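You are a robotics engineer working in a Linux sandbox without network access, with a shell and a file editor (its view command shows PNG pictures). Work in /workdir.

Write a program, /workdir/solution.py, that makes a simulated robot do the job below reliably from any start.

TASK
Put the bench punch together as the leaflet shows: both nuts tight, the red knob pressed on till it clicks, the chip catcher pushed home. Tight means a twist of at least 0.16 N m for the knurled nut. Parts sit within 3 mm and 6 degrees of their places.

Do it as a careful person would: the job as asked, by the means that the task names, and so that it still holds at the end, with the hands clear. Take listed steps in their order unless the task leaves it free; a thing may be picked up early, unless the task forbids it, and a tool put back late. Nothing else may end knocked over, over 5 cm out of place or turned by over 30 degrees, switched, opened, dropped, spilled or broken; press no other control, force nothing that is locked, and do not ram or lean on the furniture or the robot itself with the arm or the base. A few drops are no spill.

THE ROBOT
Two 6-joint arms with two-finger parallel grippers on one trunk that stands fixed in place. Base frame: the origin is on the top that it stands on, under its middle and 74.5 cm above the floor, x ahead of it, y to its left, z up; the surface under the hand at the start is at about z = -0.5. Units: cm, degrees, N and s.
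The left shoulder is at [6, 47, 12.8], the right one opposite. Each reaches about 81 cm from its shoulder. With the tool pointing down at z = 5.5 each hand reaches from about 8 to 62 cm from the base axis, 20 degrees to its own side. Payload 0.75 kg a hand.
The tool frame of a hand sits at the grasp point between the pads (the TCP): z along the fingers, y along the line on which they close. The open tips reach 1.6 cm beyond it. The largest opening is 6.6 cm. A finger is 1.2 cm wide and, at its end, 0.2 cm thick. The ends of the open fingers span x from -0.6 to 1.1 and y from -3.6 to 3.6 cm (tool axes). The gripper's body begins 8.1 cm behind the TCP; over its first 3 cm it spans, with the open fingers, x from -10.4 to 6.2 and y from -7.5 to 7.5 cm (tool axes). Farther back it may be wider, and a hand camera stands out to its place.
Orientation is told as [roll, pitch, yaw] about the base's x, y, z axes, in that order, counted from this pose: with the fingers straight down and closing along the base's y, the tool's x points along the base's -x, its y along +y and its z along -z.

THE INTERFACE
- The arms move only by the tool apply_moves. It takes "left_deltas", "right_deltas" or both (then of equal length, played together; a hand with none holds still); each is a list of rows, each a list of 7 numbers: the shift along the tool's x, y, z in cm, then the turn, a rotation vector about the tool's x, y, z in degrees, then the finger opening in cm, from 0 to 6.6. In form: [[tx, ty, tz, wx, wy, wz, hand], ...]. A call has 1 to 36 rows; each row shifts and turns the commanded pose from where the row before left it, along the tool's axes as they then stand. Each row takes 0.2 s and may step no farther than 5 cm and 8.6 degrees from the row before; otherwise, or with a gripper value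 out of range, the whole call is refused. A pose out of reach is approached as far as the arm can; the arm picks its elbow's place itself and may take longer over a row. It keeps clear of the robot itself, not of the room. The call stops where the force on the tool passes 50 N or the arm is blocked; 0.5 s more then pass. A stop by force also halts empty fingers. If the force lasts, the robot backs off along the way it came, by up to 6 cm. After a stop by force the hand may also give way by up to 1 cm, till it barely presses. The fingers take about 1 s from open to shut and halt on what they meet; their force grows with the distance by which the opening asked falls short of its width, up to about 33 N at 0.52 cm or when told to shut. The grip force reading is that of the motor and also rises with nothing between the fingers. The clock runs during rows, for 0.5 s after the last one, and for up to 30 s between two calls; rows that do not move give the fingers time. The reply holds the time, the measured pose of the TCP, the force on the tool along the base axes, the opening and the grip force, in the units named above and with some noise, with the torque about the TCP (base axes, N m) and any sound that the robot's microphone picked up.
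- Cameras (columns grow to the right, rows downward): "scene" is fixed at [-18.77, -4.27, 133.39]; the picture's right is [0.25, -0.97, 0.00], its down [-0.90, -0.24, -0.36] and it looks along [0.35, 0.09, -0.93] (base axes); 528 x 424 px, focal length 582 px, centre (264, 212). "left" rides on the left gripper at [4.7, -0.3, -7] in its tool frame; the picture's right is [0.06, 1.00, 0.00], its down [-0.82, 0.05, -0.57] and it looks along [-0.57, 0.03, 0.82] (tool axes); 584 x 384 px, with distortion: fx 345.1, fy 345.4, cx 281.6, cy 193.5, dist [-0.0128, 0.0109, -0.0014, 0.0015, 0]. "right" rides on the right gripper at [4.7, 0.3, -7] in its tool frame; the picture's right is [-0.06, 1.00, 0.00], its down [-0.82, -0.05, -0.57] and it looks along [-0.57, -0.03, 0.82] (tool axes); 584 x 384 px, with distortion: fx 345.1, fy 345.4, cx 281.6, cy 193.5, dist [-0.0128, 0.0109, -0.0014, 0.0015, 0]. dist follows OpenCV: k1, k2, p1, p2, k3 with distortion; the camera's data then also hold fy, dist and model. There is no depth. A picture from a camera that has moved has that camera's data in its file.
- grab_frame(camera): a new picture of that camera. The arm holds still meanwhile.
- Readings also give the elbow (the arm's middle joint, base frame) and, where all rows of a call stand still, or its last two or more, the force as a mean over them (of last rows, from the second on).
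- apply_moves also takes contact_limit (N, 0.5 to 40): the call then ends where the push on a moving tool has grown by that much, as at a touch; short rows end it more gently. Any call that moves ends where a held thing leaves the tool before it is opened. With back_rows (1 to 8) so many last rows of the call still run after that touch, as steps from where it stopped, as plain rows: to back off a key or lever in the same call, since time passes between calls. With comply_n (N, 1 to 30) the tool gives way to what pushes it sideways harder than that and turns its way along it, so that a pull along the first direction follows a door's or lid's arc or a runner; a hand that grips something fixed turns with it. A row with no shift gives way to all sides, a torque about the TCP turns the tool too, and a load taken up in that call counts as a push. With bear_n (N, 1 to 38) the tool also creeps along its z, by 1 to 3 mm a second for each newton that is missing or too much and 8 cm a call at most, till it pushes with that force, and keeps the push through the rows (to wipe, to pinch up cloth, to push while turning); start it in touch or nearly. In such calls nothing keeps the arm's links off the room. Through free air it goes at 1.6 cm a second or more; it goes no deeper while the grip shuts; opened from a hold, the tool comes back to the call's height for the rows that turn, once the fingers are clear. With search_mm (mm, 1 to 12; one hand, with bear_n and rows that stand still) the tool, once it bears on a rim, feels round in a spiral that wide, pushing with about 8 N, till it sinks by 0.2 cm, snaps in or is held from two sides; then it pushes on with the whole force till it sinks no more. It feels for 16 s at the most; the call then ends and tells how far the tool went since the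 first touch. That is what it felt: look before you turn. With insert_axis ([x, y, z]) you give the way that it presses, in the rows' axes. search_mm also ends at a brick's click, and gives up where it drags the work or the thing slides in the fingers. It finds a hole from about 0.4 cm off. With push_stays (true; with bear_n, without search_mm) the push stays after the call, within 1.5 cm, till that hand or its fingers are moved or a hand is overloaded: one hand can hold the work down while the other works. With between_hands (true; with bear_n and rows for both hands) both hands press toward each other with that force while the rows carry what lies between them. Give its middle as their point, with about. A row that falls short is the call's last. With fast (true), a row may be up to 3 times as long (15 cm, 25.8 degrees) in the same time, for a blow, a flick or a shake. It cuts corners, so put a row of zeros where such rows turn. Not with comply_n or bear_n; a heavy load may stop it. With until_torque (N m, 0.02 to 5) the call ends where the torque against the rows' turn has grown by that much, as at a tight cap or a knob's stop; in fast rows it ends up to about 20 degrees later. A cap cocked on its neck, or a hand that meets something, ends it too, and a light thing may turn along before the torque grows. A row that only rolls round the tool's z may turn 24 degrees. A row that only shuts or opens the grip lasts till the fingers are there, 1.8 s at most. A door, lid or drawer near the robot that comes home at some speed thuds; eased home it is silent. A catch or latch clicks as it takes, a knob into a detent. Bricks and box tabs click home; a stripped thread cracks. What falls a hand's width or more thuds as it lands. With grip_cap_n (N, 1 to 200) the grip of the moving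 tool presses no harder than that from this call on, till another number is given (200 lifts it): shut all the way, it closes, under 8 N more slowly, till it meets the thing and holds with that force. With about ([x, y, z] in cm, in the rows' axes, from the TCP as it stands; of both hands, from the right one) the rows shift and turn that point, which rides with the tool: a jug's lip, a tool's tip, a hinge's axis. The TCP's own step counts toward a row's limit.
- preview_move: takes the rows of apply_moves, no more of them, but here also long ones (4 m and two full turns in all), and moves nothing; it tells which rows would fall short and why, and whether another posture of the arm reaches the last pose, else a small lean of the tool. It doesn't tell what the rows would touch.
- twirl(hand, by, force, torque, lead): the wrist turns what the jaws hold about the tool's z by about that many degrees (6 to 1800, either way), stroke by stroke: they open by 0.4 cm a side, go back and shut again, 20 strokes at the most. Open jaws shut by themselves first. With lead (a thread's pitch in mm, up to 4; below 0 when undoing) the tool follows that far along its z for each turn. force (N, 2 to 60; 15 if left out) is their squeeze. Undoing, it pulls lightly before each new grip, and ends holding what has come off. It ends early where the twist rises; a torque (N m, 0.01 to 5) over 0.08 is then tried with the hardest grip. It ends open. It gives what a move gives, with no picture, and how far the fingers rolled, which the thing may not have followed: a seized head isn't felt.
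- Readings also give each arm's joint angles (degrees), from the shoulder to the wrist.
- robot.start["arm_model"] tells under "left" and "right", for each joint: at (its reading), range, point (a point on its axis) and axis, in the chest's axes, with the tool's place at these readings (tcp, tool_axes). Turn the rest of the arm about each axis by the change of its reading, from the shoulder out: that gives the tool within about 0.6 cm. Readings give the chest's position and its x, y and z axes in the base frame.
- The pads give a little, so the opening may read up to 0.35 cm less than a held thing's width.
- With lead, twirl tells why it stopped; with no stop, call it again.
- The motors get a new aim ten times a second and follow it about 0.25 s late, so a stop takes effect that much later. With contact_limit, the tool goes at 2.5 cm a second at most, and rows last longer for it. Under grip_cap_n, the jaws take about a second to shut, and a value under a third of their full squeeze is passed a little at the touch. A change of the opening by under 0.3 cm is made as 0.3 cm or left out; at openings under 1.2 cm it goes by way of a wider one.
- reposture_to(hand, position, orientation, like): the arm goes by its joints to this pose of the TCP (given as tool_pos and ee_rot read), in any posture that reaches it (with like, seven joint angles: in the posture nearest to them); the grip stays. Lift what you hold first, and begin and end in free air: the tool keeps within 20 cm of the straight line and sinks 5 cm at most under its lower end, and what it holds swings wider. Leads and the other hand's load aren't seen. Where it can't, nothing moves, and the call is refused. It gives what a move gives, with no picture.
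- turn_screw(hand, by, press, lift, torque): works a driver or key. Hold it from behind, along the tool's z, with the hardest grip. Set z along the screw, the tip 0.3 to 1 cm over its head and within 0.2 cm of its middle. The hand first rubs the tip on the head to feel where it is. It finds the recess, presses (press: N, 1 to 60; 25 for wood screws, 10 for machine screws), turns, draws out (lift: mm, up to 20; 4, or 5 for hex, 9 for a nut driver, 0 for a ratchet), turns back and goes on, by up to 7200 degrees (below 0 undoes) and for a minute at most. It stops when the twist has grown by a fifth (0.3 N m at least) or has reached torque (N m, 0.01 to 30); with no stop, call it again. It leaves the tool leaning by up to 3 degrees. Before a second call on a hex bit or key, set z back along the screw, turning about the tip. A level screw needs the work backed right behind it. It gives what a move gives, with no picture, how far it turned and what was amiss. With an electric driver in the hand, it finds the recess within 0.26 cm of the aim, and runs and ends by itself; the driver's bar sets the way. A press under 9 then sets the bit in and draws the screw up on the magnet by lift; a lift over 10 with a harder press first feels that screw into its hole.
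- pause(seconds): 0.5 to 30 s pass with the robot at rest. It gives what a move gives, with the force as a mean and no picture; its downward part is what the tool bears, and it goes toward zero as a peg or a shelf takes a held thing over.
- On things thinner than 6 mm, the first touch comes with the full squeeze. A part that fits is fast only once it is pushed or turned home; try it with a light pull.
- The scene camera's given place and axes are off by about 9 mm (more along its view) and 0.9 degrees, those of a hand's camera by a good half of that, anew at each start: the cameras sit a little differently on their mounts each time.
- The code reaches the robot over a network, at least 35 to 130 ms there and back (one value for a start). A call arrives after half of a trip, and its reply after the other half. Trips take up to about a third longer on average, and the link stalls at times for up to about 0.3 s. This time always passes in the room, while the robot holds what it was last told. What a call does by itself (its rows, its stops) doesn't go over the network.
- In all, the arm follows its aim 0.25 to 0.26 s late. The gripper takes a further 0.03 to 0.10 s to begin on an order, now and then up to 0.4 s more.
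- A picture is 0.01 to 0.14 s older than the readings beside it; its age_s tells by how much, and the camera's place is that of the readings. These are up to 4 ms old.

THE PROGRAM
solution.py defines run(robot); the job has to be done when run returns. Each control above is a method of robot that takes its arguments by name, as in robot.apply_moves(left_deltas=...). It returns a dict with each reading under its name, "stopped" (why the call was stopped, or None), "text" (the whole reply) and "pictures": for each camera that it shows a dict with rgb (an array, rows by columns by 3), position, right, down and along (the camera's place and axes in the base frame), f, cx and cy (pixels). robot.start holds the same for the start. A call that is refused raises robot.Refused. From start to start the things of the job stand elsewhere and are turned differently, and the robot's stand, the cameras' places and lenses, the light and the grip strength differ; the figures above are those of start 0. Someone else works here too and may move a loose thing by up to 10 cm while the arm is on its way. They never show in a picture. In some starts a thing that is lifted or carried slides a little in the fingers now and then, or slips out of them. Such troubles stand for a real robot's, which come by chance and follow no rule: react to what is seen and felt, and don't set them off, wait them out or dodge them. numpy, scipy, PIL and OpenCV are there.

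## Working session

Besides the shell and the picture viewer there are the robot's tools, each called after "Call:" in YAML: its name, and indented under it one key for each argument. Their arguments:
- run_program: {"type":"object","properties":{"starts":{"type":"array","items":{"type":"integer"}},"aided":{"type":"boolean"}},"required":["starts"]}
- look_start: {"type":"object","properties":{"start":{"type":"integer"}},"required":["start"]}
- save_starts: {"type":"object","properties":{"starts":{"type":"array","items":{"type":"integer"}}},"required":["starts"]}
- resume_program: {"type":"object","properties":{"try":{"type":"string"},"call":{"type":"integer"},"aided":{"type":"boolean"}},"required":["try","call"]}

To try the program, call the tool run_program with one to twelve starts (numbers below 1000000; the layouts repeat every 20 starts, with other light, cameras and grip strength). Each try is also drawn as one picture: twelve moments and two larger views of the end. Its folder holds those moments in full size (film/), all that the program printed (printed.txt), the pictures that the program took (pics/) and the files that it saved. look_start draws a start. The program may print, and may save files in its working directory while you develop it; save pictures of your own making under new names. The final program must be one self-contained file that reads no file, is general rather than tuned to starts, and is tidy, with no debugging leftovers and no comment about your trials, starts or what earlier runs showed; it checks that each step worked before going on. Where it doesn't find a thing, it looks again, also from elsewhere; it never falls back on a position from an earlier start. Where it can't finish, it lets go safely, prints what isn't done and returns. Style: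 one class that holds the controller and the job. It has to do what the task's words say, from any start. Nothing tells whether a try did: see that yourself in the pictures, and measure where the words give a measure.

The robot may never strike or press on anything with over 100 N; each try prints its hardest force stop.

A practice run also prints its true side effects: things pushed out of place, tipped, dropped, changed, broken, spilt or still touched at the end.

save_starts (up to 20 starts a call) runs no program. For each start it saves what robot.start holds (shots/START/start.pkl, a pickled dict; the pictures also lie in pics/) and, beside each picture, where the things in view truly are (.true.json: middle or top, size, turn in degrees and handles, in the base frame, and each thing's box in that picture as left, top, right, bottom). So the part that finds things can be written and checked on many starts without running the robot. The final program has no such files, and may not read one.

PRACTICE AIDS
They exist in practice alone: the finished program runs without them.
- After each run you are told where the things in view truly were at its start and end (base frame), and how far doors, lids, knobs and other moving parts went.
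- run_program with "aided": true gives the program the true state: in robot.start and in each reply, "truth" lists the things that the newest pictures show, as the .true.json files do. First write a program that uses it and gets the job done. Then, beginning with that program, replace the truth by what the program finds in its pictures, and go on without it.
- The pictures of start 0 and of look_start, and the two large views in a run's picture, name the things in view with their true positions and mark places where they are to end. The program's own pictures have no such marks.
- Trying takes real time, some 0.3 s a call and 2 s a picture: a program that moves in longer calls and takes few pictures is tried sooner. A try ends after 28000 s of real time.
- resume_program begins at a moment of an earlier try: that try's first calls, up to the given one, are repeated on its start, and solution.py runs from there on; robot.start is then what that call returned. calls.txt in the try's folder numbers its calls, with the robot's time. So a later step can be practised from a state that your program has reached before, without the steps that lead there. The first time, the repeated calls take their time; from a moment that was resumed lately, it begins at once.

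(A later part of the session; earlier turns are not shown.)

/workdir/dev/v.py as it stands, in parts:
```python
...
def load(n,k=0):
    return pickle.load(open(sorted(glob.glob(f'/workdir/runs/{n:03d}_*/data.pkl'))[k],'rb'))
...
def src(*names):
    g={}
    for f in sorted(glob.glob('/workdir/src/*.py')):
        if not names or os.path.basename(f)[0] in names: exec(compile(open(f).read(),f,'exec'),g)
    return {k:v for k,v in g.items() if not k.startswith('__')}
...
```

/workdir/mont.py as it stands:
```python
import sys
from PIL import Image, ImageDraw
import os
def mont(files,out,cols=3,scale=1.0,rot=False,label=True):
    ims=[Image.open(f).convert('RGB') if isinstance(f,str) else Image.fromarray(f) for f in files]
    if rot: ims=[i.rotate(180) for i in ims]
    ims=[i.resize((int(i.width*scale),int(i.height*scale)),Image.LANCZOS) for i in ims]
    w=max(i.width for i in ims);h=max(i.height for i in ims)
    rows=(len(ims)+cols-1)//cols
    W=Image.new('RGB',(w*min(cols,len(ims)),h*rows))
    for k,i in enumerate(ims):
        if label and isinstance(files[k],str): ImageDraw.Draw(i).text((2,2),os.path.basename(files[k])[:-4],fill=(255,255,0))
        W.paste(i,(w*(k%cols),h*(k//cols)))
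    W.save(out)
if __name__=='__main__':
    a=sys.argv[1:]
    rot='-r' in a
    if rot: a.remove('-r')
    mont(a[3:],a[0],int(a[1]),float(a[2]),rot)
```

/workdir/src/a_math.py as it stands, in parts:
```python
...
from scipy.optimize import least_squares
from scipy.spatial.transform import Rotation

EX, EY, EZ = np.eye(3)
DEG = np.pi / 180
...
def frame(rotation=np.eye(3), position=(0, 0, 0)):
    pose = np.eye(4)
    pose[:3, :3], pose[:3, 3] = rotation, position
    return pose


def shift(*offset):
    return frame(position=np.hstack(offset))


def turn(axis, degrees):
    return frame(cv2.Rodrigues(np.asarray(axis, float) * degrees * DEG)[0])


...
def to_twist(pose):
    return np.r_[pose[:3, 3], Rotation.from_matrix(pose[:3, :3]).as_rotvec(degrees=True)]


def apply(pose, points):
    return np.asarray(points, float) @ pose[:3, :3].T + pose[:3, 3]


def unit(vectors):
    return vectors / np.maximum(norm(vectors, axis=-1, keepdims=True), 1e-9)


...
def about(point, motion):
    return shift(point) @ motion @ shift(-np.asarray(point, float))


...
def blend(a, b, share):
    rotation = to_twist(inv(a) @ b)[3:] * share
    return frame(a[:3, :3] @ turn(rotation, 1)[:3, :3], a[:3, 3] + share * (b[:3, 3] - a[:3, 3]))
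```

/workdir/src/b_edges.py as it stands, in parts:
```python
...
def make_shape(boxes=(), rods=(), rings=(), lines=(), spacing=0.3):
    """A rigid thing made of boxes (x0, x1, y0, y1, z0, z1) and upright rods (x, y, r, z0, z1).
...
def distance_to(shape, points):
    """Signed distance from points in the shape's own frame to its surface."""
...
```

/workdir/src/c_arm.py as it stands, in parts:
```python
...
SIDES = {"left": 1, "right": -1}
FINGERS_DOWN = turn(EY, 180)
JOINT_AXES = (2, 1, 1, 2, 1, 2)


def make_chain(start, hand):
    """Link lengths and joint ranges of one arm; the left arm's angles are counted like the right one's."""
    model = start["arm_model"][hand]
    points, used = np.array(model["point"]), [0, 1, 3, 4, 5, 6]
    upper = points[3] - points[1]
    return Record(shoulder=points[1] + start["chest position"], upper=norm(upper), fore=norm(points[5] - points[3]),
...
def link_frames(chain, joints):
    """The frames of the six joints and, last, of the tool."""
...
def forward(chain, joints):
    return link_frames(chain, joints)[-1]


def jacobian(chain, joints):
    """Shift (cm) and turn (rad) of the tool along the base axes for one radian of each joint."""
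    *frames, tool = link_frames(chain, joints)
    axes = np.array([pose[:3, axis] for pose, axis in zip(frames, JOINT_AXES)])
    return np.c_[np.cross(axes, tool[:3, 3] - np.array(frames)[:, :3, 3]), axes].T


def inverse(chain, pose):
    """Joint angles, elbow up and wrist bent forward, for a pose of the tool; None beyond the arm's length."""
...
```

View /workdir/tmp/a.png

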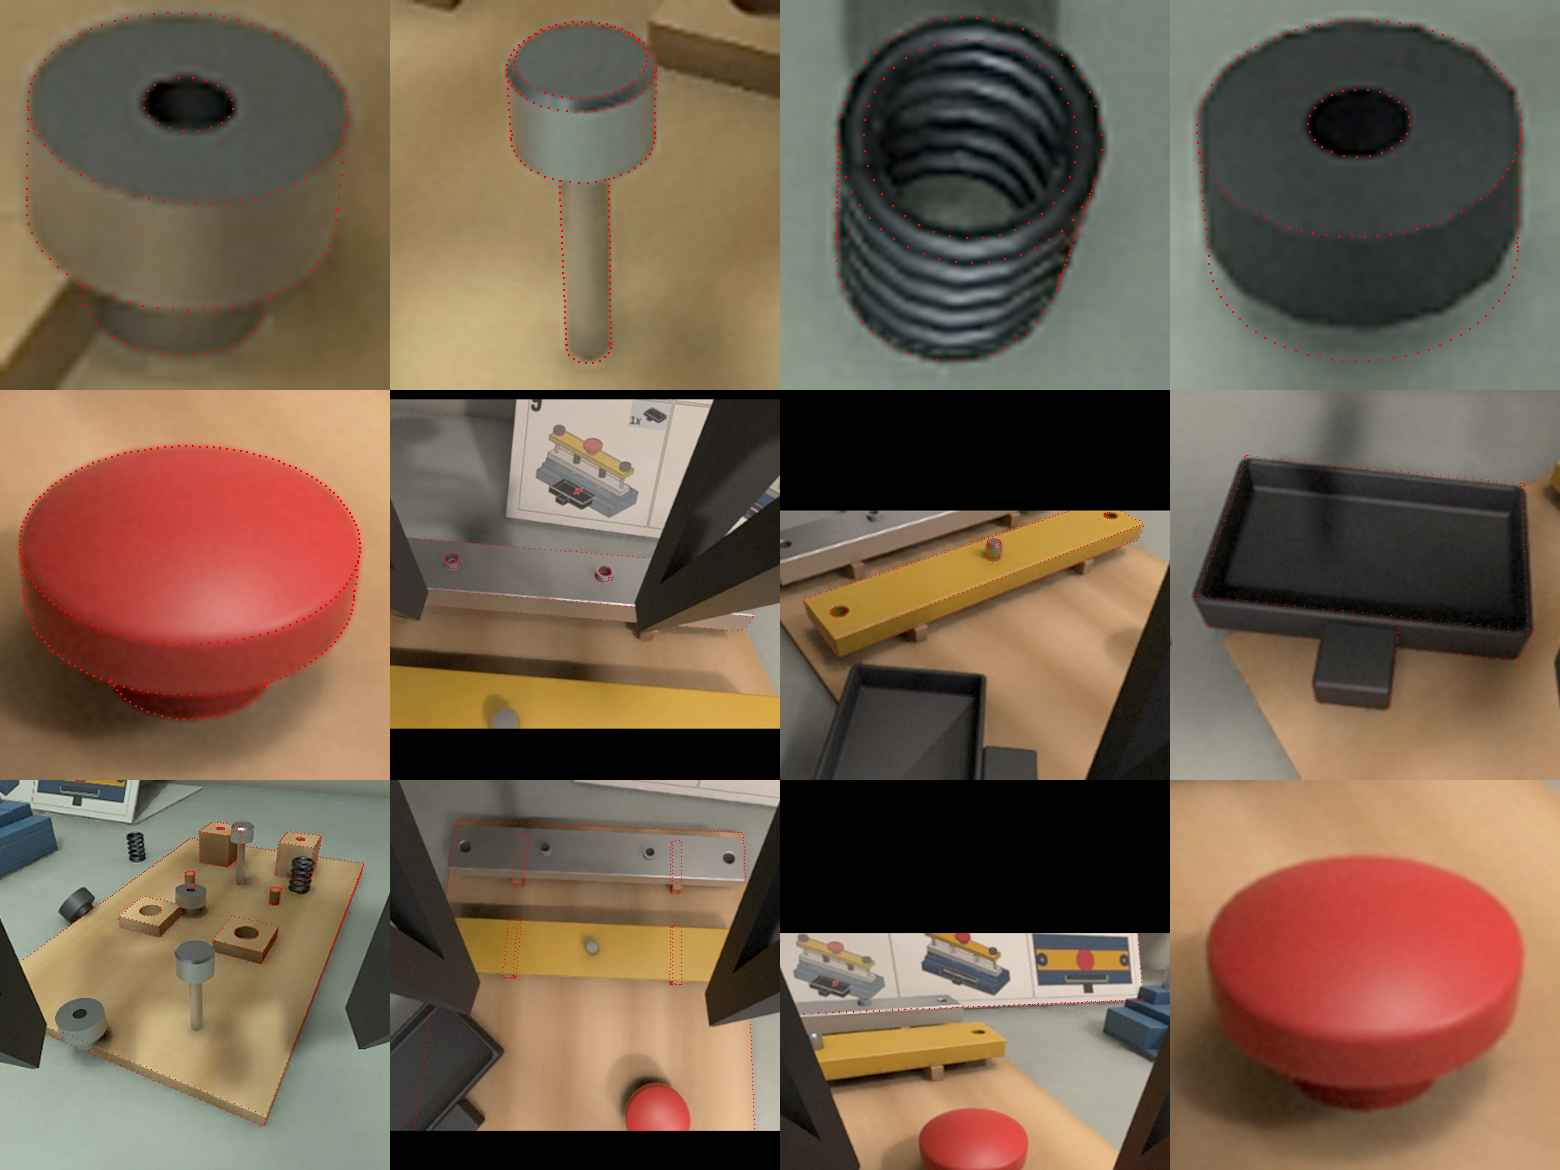

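```bash
cd /workdir
cat >> src/c_arm.py <<'EOF'


def gripper_spheres(width, lens):
    """Spheres (x, y, z, radius) in the tool frame that cover the gripper; the finger ends come first."""
    spheres = []
    for z in (1.42, 1.05, 0.55, -0.1, -0.95, -2.0, -3.2, -4.6, -6.5):
        rise = 1.54 - max(z, -4.6)
        radius = min(0.1 + 0.17 * rise, 1.1)
        for x in np.linspace(radius - 0.11 - 0.363 * rise, 0.87 + 0.2 * rise + 0.8 * (z < -4) - radius, 3):
            spheres += [(x, side * (width / 2 + 0.1 * rise + radius), z, radius) for side in (-1, 1)]
    spheres += [(x, y, -9.3, 1.35) for x in (-1, 1) for y in np.linspace(-6.4, 6.4, 9)]
    spheres += [(*(lens + [0.5, 0, -0.7]), 1.3), (3.3, 0, -8.7, 1.0), (5.2, 0, -8.0, 1.1)]
    spheres += [(x, y, z, 2.2) for x, z in ((-9.7, -12.6), (-7.3, -13.6)) for y in (-1.5, 1.5)]
    spheres += [(-0.7, 0, z, 3.6) for z in (-12.5, -16)] + [(0, 0, -20, 4.5)]
    return np.array(spheres)
EOF
cat > src/d_parts.py <<'EOF'


# ---------------------------------------------------------------------------- the things on the bench
# Each thing's frame is in the middle of its underside, z up as the leaflet shows it. The base's slot faces -y.

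POST_X, DIE_X = 10.22, 4.0
FLOOR_Z, ROOF_Z, DECK_Z, PEDESTAL_Z, POST_Z = 0.4, 2.72, 3.5, 4.54, 11.93
PAIR = (-1, 1)


def mirrored(x0, x1, *rest):
    return [(-x1, -x0, *rest), (x0, x1, *rest)]


SHAPES = {
    "base": make_shape(
        boxes=[(-11.78, 11.78, -4.98, 4.98, 0, FLOOR_Z), *mirrored(6.02, 11.78, -4.98, 4.98, 0, ROOF_Z),
               *mirrored(5.6, 7, -4.2, 4.98, 0, ROOF_Z), (-7, 7, 3, 4.98, 0, ROOF_Z),
               (-11.78, 11.78, -3, 4.98, ROOF_Z, DECK_Z), (-10, 10, 1.33, 2.96, DECK_Z, PEDESTAL_Z),
               *mirrored(9.16, 11.47, -1.96, 2.96, DECK_Z, PEDESTAL_Z)],
        rods=[(s * POST_X, 0, 0.39, PEDESTAL_Z, POST_Z - 0.08) for s in PAIR],
        rings=[(s * DIE_X, 0, 0.72, DECK_Z) for s in PAIR]),
    "bush": make_shape(rods=[(0, 0, 0.68, 0, 0.8), (0, 0, 1.09, 0.79, 1.7)],
                       rings=[(0, 0, 0.31, 0), (0, 0, 0.31, 1.7)], spacing=0.13),
    "guide": make_shape(boxes=[(-11.39, 11.39, -1.79, 1.79, 0, 1.36)],
                        rods=[(s * DIE_X, 0, 0.45, 1.36, 1.8) for s in PAIR],
                        rings=[(s * x, 0, r, z) for s in PAIR for x, r, z in (
                            (POST_X, 0.42, 0), (POST_X, 0.42, 1.36), (DIE_X, 0.31, 0), (DIE_X, 0.31, 1.8))]),
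    "spring": make_shape(rods=[(0, 0, 0.82, 0.08, 2.32)], rings=[(0, 0, 0.64, 0.08), (0, 0, 0.64, 2.32)], spacing=0.13),
    "pin": make_shape(rods=[(0, 0, 0.297, 0, 3.6), (0, 0, 0.845, 3.59, 4.6)], rings=[(0, 0, 0.74, 4.7)], spacing=0.13),
    "bar": make_shape(boxes=[(-11.38, 11.38, -1.99, 1.99, 0, 1.09)], rods=[(0, 0, 0.4, 1.09, 2.05)],
                      rings=[(s * POST_X, 0, 0.44, z) for s in PAIR for z in (0, 1.09)]),
    "nut": make_shape(rods=[(0, 0, 0.8, 0, 0.4), (0, 0, 1.32, 0.39, 1.4)],
                      rings=[(0, 0, 0.41, 0), (0, 0, 0.41, 1.4)], spacing=0.13),
    "knob": make_shape(rods=[(0, 0, 1.15, 0, 1.41), (0, 0, 2.18, 1.4, 2.2)], spacing=0.2),
    "catcher": make_shape(boxes=[(-5.4, 5.4, -2.15, 4.42, 0, 0.2), *mirrored(5.22, 5.4, -2.15, 4.42, 0, 1.8),
                                 (-5.4, 5.4, -2.15, -1.97, 0, 1.8), (-5.4, 5.4, 4.24, 4.42, 0, 1.8),
                                 (-1.18, 1.18, -4.45, -2.15, 0.25, 1.5)]),
    "parts board": make_shape(
        boxes=[(-8.48, 8.48, -13.48, 13.48, 0, 0.8), *mirrored(1.91, 5.09, -4.09, -0.91, 0.8, 1.68),
               *mirrored(2.11, 4.89, 8.11, 10.89, 0.8, 3.58)],
        rods=[(s * 3.5, 3.5, 0.4, 0.8, 1.9) for s in PAIR],
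        rings=[(s * 3.5, y, r, z) for s in PAIR for y, r, z in ((-2.5, 0.76, 1.68), (9.5, 0.345, 3.58))], spacing=0.4),
    "bar board": make_shape(boxes=[(-12.48, 12.48, -13.48, 13.48, 0, 0.8), *mirrored(6.1, 6.9, 0.05, 4.65, 0.8, 1.78),
                                   *mirrored(6.1, 6.9, 7.65, 12.2, 0.8, 1.78)], spacing=0.4),
    "leaflet": make_shape(boxes=[(-21, 21, 0, 29.7, -0.3, 0)], spacing=0.7),
}
EOF
cat > src/f_move.py <<'EOF'


class Trouble(Exception):
    pass


class PunchAssembler:
    """Drives both arms and puts the bench punch together."""

    def __init__(self, robot):
        self.robot = robot
        self.hands = [Record(name=name, chain=make_chain(robot.start, name), offsets=np.zeros(6), slack=np.zeros(6),
                             opening=OPEN, held=None, sightings=[]) for name in SIDES]
        self.things = []
        self.table = -0.5
        self.take_readings(robot.start)
        for hand in self.hands:
            hand.aim = hand.read.copy()
            picture = robot.start["pictures"][hand.name]
            camera = frame(np.c_[picture["right"], picture["down"], picture["along"]], picture["position"])
            hand.mount = inv(camera) @ forward(hand.chain, hand.read)

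    # ------------------------------------------------------------------------ talking to the robot

    def take_readings(self, reply):
        self.reply = reply
        for hand in self.hands:
            rotation = Rotation.from_euler("xyz", reply[hand.name + "_ee_rot"], degrees=True).as_matrix()
            joints = np.array(reply[hand.name + "_joint angles"])[hand.chain.used] * hand.chain.signs
            finer = inverse(hand.chain, frame(rotation, reply[hand.name + "_tool_pos"]) @ FINGERS_DOWN)
            hand.read = finer if finer is not None and np.abs(finer - joints).max() < 2 else joints
            hand.width = reply[hand.name + "_width"]

    def joints(self, hand):
        return hand.read + hand.offsets

    def tool(self, hand):
        return forward(hand.chain, self.joints(hand))

    def other(self, hand):
        return self.hands[self.hands[0] is hand]

    def send(self, hand, aims, **options):
        """Play a row for each of the aims, which are joint angles as the motors count them."""
        pose, rows = forward(hand.chain, hand.aim), []
        for aim in aims:
            goal = forward(hand.chain, aim)
            step = to_twist(inv(pose) @ goal)
            for left in range(int(max(norm(step[:3]) / 4.8, norm(step[3:]) / 8.4)) + 1, 0, -1):
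                following = blend(pose, goal, 1 / left)
                rows.append([*np.round(to_twist(inv(pose) @ following), 6).tolist(), float(hand.opening)])
                pose = following
        before, lag = hand.read, hand.aim - hand.read
        hand.aim = np.array(aims[-1])
        for first in range(0, len(rows), 36):
            self.take_readings(self.robot.apply_moves(**{hand.name + "_deltas": rows[first:first + 36]}, **options))
            if self.reply["stopped"] or "out of reach" in self.reply["text"]:
                hand.aim, hand.slack = hand.read.copy(), np.zeros(6)
                return False
        moved = hand.read - before
        slack = np.clip(hand.slack + (hand.aim - hand.read - lag) / FRICTION_LAG, -1, 1)
        hand.slack = np.where(np.abs(moved) > 0.25, np.sign(moved), slack)
        return True

    def set_opening(self, hand, opening):
        hand.opening = float(np.clip(opening, 0, OPEN))
        self.send(hand, [hand.aim] * 2)

    # ------------------------------------------------------------------------ reach and clearance

    def solve(self, hand, pose):
        """Joint angles for a pose of the tool, or None unless it lies comfortably within reach."""
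        joints = inverse(hand.chain, pose)
        if joints is None or joints[2] < 30 or joints[4] < 12 or abs(joints[3]) > 110:
            return None
        read = joints - hand.offsets
        return joints if np.all((read > hand.chain.limits[:, 0] + 4) & (read < hand.chain.limits[:, 1] - 4)) else None

    def arm_spheres(self, hand, joints, spheres):
        frames = link_frames(hand.chain, joints)
        links = [frames[a][:3, 3] + share * (frames[a + 1][:3, 3] - frames[a][:3, 3])
                 for a, share in ((2, 0.8), (2, 0.6), (2, 0.4), (2, 0.2), (2, 0))]
        return np.vstack([apply(frames[-1], spheres[:, :3]), links]), np.r_[spheres[:, 3], [4.0] * len(links)]

    def clearances(self, hand, path, opening, load=None, ignore=()):
        """For each set of joint angles, the room around each sphere of the arm and of a load (thing, grip)."""
        spheres = gripper_spheres(opening, inv(hand.mount)[:3, 3])
        if load:
            points = load[0].shape.points
            points = apply(load[1], points[::1 + len(points) // 90])
            spheres = np.vstack([spheres, np.c_[points, np.zeros(len(points))]])
        placed = [self.arm_spheres(hand, joints, spheres) for joints in path]
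        centres, radii = np.vstack([centre for centre, _ in placed]), placed[0][1]
        room = self.room_at(centres, [*ignore, *(load[:1] if load else ())])
        partner = self.other(hand)
        others, sizes = self.arm_spheres(partner, self.joints(partner),
                                         gripper_spheres(partner.width, inv(partner.mount)[:3, 3]))
        room = np.minimum(room, (cdist(centres, others) - sizes).min(1) - ARM_GAP)
        return room.reshape(len(path), -1) - radii

    def room_at(self, points, ignore=()):
        """Distance from points to the table, the robot's stand and all things known to lie about."""
        room = np.minimum(points[:, 2] - self.table, distance_to(STAND, points))
        for thing in self.things:
            if thing.pose is not None and not any(thing is skipped for skipped in ignore):
                local = apply(inv(thing.pose), points)
                near = np.all((local > thing.shape.points.min(0) - 8) & (local < thing.shape.points.max(0) + 8), axis=1)
                if near.any():
                    room[near] = np.minimum(room[near], distance_to(thing.shape, local[near]))
        return room

    def load_of(self, hand):
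        return (hand.held, hand.grip) if hand.held else None

    # ------------------------------------------------------------------------ moving

    def raised(self, hand, joints, height):
        """Joint angles with the tool at least so high above the table, drawn in where the reach needs it."""
        pose = forward(hand.chain, joints)
        rise = self.table + height - pose[2, 3]
        if rise <= 0:
            return joints
        inward = unit((hand.chain.shoulder - pose[:3, 3]) * [1, 1, 0])
        for pull in (0, 0.15, 0.3, 0.5):
            higher = self.solve(hand, shift(rise * (EZ + pull * inward)) @ pose)
            if higher is not None and np.abs(higher - joints).max() < 90:
                return higher
        return joints - np.eye(6)[1] * rise / max(norm(pose[:3, 3] - hand.chain.shoulder), 30) / DEG

    def leg(self, hand, a, b, pace):
        """Joint angles from a to b in rows of at most about pace cm, easing in and out."""
        ends = [forward(hand.chain, joints)[:3, 3] for joints in (a, (a + b) / 2, b)]
        length = max(norm(np.diff(ends, axis=0), axis=1).sum(), 0.4 * np.abs(b - a).max())
        shares = np.linspace(0, 1, int(1.3 * length / pace + np.sqrt(length / pace)) + 2)[1:]
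        return [a + (b - a) * (share - 0.8 * np.sin(2 * np.pi * share) / (2 * np.pi)) for share in shares]

    def route(self, hand, goal):
        """Corner points of the lowest way to the goal that keeps clear of everything, or None."""
        start, best = self.joints(hand), (-0.3, None)
        for height, folded in itertools.product((0, 7, 11, 15, 19, 23, 28), (0, 1)):
            corners = [start, self.raised(hand, start, height), self.raised(hand, goal, height), goal]
            if folded:
                middle = (corners[1] + corners[2]) / 2
                corners.insert(2, self.raised(hand, middle + [0, -18, 26, 0, -8, 0], height))
            path = [start] + [joints for a, b in zip(corners, corners[1:]) for joints in self.leg(hand, a, b, 2.0)]
            room = self.clearances(hand, path, hand.width, self.load_of(hand)).min(1)
            gone = np.r_[0, np.cumsum(np.abs(np.diff(path, axis=0)).max(1))]
            wanted = np.minimum(TRAVEL_GAP, np.minimum(room[0] + 0.04 * gone, room[-1] + 0.04 * (gone[-1] - gone)) - 0.1)
            spare = (room - wanted).min()
            if spare >= 0:
                return corners
            best = max(best, (spare, corners), key=lambda option: option[0])
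        return best[1]

    def travel(self, hand, goal):
        corners = self.route(hand, goal)
        if corners is None:
            raise Trouble("no clear way for the %s arm" % hand.name)
        corners[0] = hand.aim + hand.offsets
        aims = [joints - hand.offsets for a, b in zip(corners, corners[1:]) if np.abs(b - a).max() > 1e-6
                for joints in self.leg(hand, a, b, 2.8 if hand.held else 3.8)]
        if aims and not self.send(hand, aims + aims[-1:]):
            raise Trouble("the %s arm was stopped on its way" % hand.name)

    def park(self, hand):
        goal = np.array([12 * SIDES[hand.name], -22, 105, 0, 90, 0.0])
        if np.abs(self.joints(hand) - goal)[:3].max() > 5:
            goal[5] = np.clip(self.joints(hand)[5], -90, 90)
            self.travel(hand, goal)
EOF
python3 - <<'EOF'
s=open('/workdir/src/a_math.py').read()
s=s.replace("from scipy.spatial.transform","from scipy.spatial.distance import cdist\nfrom scipy.spatial.transform")
open('/workdir/src/a_math.py','w').write(s)
s=open('/workdir/src/c_arm.py').read()
s=s.replace("JOINT_AXES = (2, 1, 1, 2, 1, 2)\n",'''JOINT_AXES = (2, 1, 1, 2, 1, 2)
STIFFNESS = np.array([0.75, 4.6, 4.0, 0.18, 0.65, 0.18])      # N m for each degree that a joint lags its aim
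FRICTION_LAG = np.array([0.3, 0.8, 0.42, 0.26, 0.15, 0.42])   # degrees of lag that friction alone holds
OPEN = 6.6
TRAVEL_GAP, ARM_GAP = 1.8, 3.0
STAND = make_shape(rods=[(0, 0, 5.5, -2, 9), (-1, 0, 4, 0, 90), (6, 47, 7.5, -2, 9), (6, -47, 7.5, -2, 9),
                         (6, 47, 6, 0, 16), (6, -47, 6, 0, 16)])
''')
open('/workdir/src/c_arm.py','w').write(s)
EOF
cat > solution.py <<'EOF'
import sys; sys.path.insert(0,'/workdir/dev')
from v import *
globals().update(src())
def run(robot):
    A=PunchAssembler(robot);L,h=A.hands
    A.park(L)
    rng=np.random.default_rng(1)
    tip=np.array([.35,0,3.]);c=h.chain
    def step(goal,mode):
        q=A.joints(h);P=A.tool(h)
        ep=apply(goal,tip)-apply(P,tip);er=to_twist(goal@inv(P))[3:]
        if mode[0]=='C':
            e=inverse(c,about(apply(goal,tip),turn(-er*(norm(er)<.7),1))@goal)-q
            A.send(h,[h.aim+e*.9]);return
        J=jacobian(c,q);J[:3]+=np.cross(J[3:].T,P[:3,:3]@tip).T;J[:3]*=DEG
        if mode[0]=='J':
            e=np.linalg.solve(J,np.r_[ep,er*(norm(er)>.7)]);act=np.abs(e)*norm(J[:3],axis=0)>.012;act[5]=abs(e[5])>.4
        else:
            W=np.r_[1/.02,1/.02,1/.08,[1/.6]*3];best=None
            for m in itertools.product((0,1),repeat=6):
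                m=np.array(m,bool);e=np.zeros(6)
                if m.any(): e[m]=np.linalg.lstsq(J[:,m]*W[:,None],np.r_[ep,er]*W,rcond=None)[0]
                cost=(((J@e-np.r_[ep,er])*W)**2).sum()+m@[1,1,1.5,.5,.5,.3]
                if best is None or cost<best[0]: best=(cost,e,m)
            _,e,act=best
        s=np.sign(e);d=act*(e+s*np.maximum(.8-s*h.slack,0)*FRICTION_LAG)
        aim=h.aim+d
        if 'k' in mode: A.send(h,[aim+np.eye(6)[5]*1.0,aim])
        else: A.send(h,[aim])
    for mode in ('C','J','S','Jk','Sk'):
        out=[];tail=[]
        for k in range(6):
            goal=shift(28+rng.normal()*3,-7+rng.normal()*3,14.5)@turn(EZ,rng.uniform(0,90))@FINGERS_DOWN
            A.travel(h,A.solve(h,shift(0,0,2)@goal));A.travel(h,A.solve(h,goal))
            es=[]
            for i in range(12):
                step(goal,mode);e=apply(goal,tip)-apply(A.tool(h),tip);es.append(norm(e[:2]))
                if es[-1]<.025 and abs(e[2])<.1: break
            out.append(len(es));print('   ',' '.join('%.0f'%(x*100) for x in es),end=' |')
        print('\n',mode,out)
EOF
```

```text
(no output)
```

Call:
run_program:
  starts: [1]
  aided: true

```text
start 1: the program ran to its end; ended at 402 s after 387 calls; force stops 0; side effects: none; picture: runs/007_start1/film.png
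truly, at the start (base frame, cm): bench punch base middle [26.3, 1.4, 5.0], turned -33.0 degrees; chip catcher middle [22.2, 42.1, 0.7], turned -142.0 degrees; guide block middle [46.1, 35.6, 1.2], turned -82.0 degrees; press bar middle [36.8, 33.5, 1.9], turned -93.0 degrees; die bush middle [25.9, -12.8, 0.0], turned -5.0 degrees; punch spring middle [30.5, -17.1, 1.0], turned 34.0 degrees; cutter pin middle [39.1, -15.9, 2.2], turned 150.0 degrees; die bush middle [39.0, -24.7, 0.7], turned -88.0 degrees; punch spring middle [14.5, -14.5, -0.2], turned -95.0 degrees; cutter pin middle [28.9, -30.1, 2.2], turned -131.0 degrees; knurled nut middle [17.6, -20.0, 0.5], turned 89.0 degrees; knurled nut middle [21.1, -29.9, 0.5], turned -54.0 degrees; palm knob middle [27.6, 24.2, 1.2], turned -58.0 degrees; punch parts board middle [29.3, -22.9, 0.8], turned -95.0 degrees; punch bar board middle [32.4, 29.5, -0.1], turned -95.0 degrees; punch leaflet middle [57.5, -0.3, 12.3], turned -92.0 degrees
truly, at the end (base frame, cm): bench punch base middle [26.3, 1.4, 5.0], turned -33.0 degrees; chip catcher middle [22.2, 42.1, 0.7], turned -142.0 degrees; guide block middle [46.1, 35.6, 1.2], turned -82.0 degrees; press bar middle [36.8, 33.5, 1.9], turned -93.0 degrees; die bush middle [25.9, -12.8, 0.0], turned -5.0 degrees; punch spring middle [30.5, -17.1, 1.0], turned 34.0 degrees; cutter pin middle [39.1, -15.9, 2.2], turned 150.0 degrees; die bush middle [39.0, -24.7, 0.7], turned -88.0 degrees; punch spring middle [14.5, -14.5, -0.2], turned -95.0 degrees; cutter pin middle [28.9, -30.1, 2.2], turned -131.0 degrees; knurled nut middle [17.6, -20.0, 0.5], turned 89.0 degrees; knurled nut middle [21.1, -29.9, 0.5], turned -54.0 degrees; palm knob middle [27.6, 24.2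, 1.2], turned -58.0 degrees; punch parts board middle [29.3, -22.9, 0.8], turned -95.0 degrees; punch leaflet middle [57.5, -0.3, 12.3], turned -92.0 degrees; punch bar board middle [32.4, 29.5, -0.1], turned -95.0 degrees
    4 4 4 4 2 |    28 5 7 5 14 19 9 6 6 6 2 |    10 15 15 9 9 3 14 22 13 17 24 15 |    9 16 8 11 18 22 32 7 13 19 19 11 |    10 13 19 10 10 9 6 6 12 10 5 15 |    7 8 7 6 11 11 11 10 12 15 8 7 |
 C [5, 11, 12, 12, 12, 12]
    7 8 5 6 6 6 16 11 19 14 14 11 |    18 9 1 20 28 14 2 |    5 10 5 3 3 3 3 3 1 |    9 6 2 |    5 8 7 30 18 31 11 20 14 7 30 18 |    3 6 15 10 14 8 3 3 9 28 23 15 |
 J [12, 7, 9, 3, 12, 12]
    34 20 22 27 18 15 18 8 10 32 26 5 |    4 5 6 3 19 5 5 3 1 11 16 3 |    17 17 13 17 25 22 11 15 25 4 15 21 |    3 15 19 14 8 8 9 18 24 16 14 27 |    5 11 7 10 12 11 9 10 12 1 |    7 34 13 13 8 15 9 13 12 6 17 9 |
 S [12, 12, 12, 12, 10, 12]
    12 23 10 6 6 8 6 8 6 2 11 6 |    9 8 6 13 14 1 18 11 8 5 5 6 |    6 11 26 10 9 9 13 19 9 4 8 9 |    8 6 15 27 4 9 14 3 16 7 11 14 |    13 8 18 4 3 10 14 9 6 3 7 11 |    5 17 5 13 13 1 |
 Jk [12, 12, 12, 12, 12, 6]
    19 13 15 18 9 21 6 19 26 23 10 13 |    20 25 12 8 9 5 5 24 23 21 9 14 |    12 16 21 23 21 12 9 10 23 19 2 |    11 7 19 23 28 40 22 15 21 10 11 19 |    19 13 19 13 20 9 29 18 16 8 20 29 |    14 16 25 20 18 13 16 20 10 16 23 6 |
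 Sk [12, 12, 11, 12, 12, 12]
```

```bash
cd /workdir && ls -la . src dev runs
```

```text
.:
total 52
drwxr-xr-x 10 agent agent 4096 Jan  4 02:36 .
drwxr-xr-x 22 root  root  4096 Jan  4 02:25 ..
drwxr-xr-x  2 agent agent 4096 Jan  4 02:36 __pycache__
drwxr-xr-x  3 agent agent 4096 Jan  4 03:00 dev
-rw-r--r--  1 agent agent  845 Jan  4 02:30 mont.py
drwxr-xr-x  2 agent agent 4096 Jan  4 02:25 pics
drwxr-xr-x  9 agent agent 4096 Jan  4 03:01 runs
drwxr-xr-x 22 agent agent 4096 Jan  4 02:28 shots
-rw-r--r--  1 agent agent 1941 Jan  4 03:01 solution.py
drwxr-xr-x  2 agent agent 4096 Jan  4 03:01 src
drwxr-xr-x  3 agent agent 4096 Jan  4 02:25 start0
drwxr-xr-x  2 agent agent 4096 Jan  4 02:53 tmp

dev:
total 60
drwxr-xr-x  3 agent agent 4096 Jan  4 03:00 .
drwxr-xr-x 10 agent agent 4096 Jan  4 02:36 ..
drwxr-xr-x  2 agent agent 4096 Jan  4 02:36 __pycache__
-rw-r--r--  1 agent agent 2589 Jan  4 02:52 ba.py
-rw-r--r--  1 agent agent 2098 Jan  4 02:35 ba0.py
-rw-r--r--  1 agent agent 1898 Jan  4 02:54 ba1.py
-rw-r--r--  1 agent agent 1243 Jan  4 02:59 cal0.py
-rw-r--r--  1 agent agent 1534 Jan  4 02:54 err.py
-rw-r--r--  1 agent agent  836 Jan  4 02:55 err2.py
-rw-r--r--  1 agent agent 1737 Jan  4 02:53 fing.py
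-rw-r--r--  1 agent agent  361 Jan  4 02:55 fr.py
-rw-r--r--  1 agent agent 2402 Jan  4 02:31 lib0.py
-rw-r--r--  1 agent agent 4156 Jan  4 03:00 meas.py
-rw-r--r--  1 agent agent 1613 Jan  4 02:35 v.py

runs:
total 36
drwxr-xr-x  9 agent agent 4096 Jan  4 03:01 .
drwxr-xr-x 10 agent agent 4096 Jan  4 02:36 ..
drwxr-xr-x  4 agent agent 4096 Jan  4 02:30 002_start0
drwxr-xr-x  4 agent agent 4096 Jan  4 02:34 003_start0
drwxr-xr-x  4 agent agent 4096 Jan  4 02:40 004_start0
drwxr-xr-x  4 agent agent 4096 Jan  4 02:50 005_start0
drwxr-xr-x  4 agent agent 4096 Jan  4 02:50 005_start2
drwxr-xr-x  4 agent agent 4096 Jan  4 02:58 006_start0
drwxr-xr-x  4 agent agent 4096 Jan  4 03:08 007_start1

src:
total 52
drwxr-xr-x  2 agent agent  4096 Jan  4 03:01 .
drwxr-xr-x 10 agent agent  4096 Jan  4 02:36 ..
-rw-r--r--  1 agent agent  1860 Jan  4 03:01 a_math.py
-rw-r--r--  1 agent agent 12690 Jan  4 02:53 b_edges.py
-rw-r--r--  1 agent agent  5028 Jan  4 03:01 c_arm.py
-rw-r--r--  1 agent agent  3084 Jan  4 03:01 d_parts.py
-rw-r--r--  1 agent agent  9015 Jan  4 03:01 f_move.py
```

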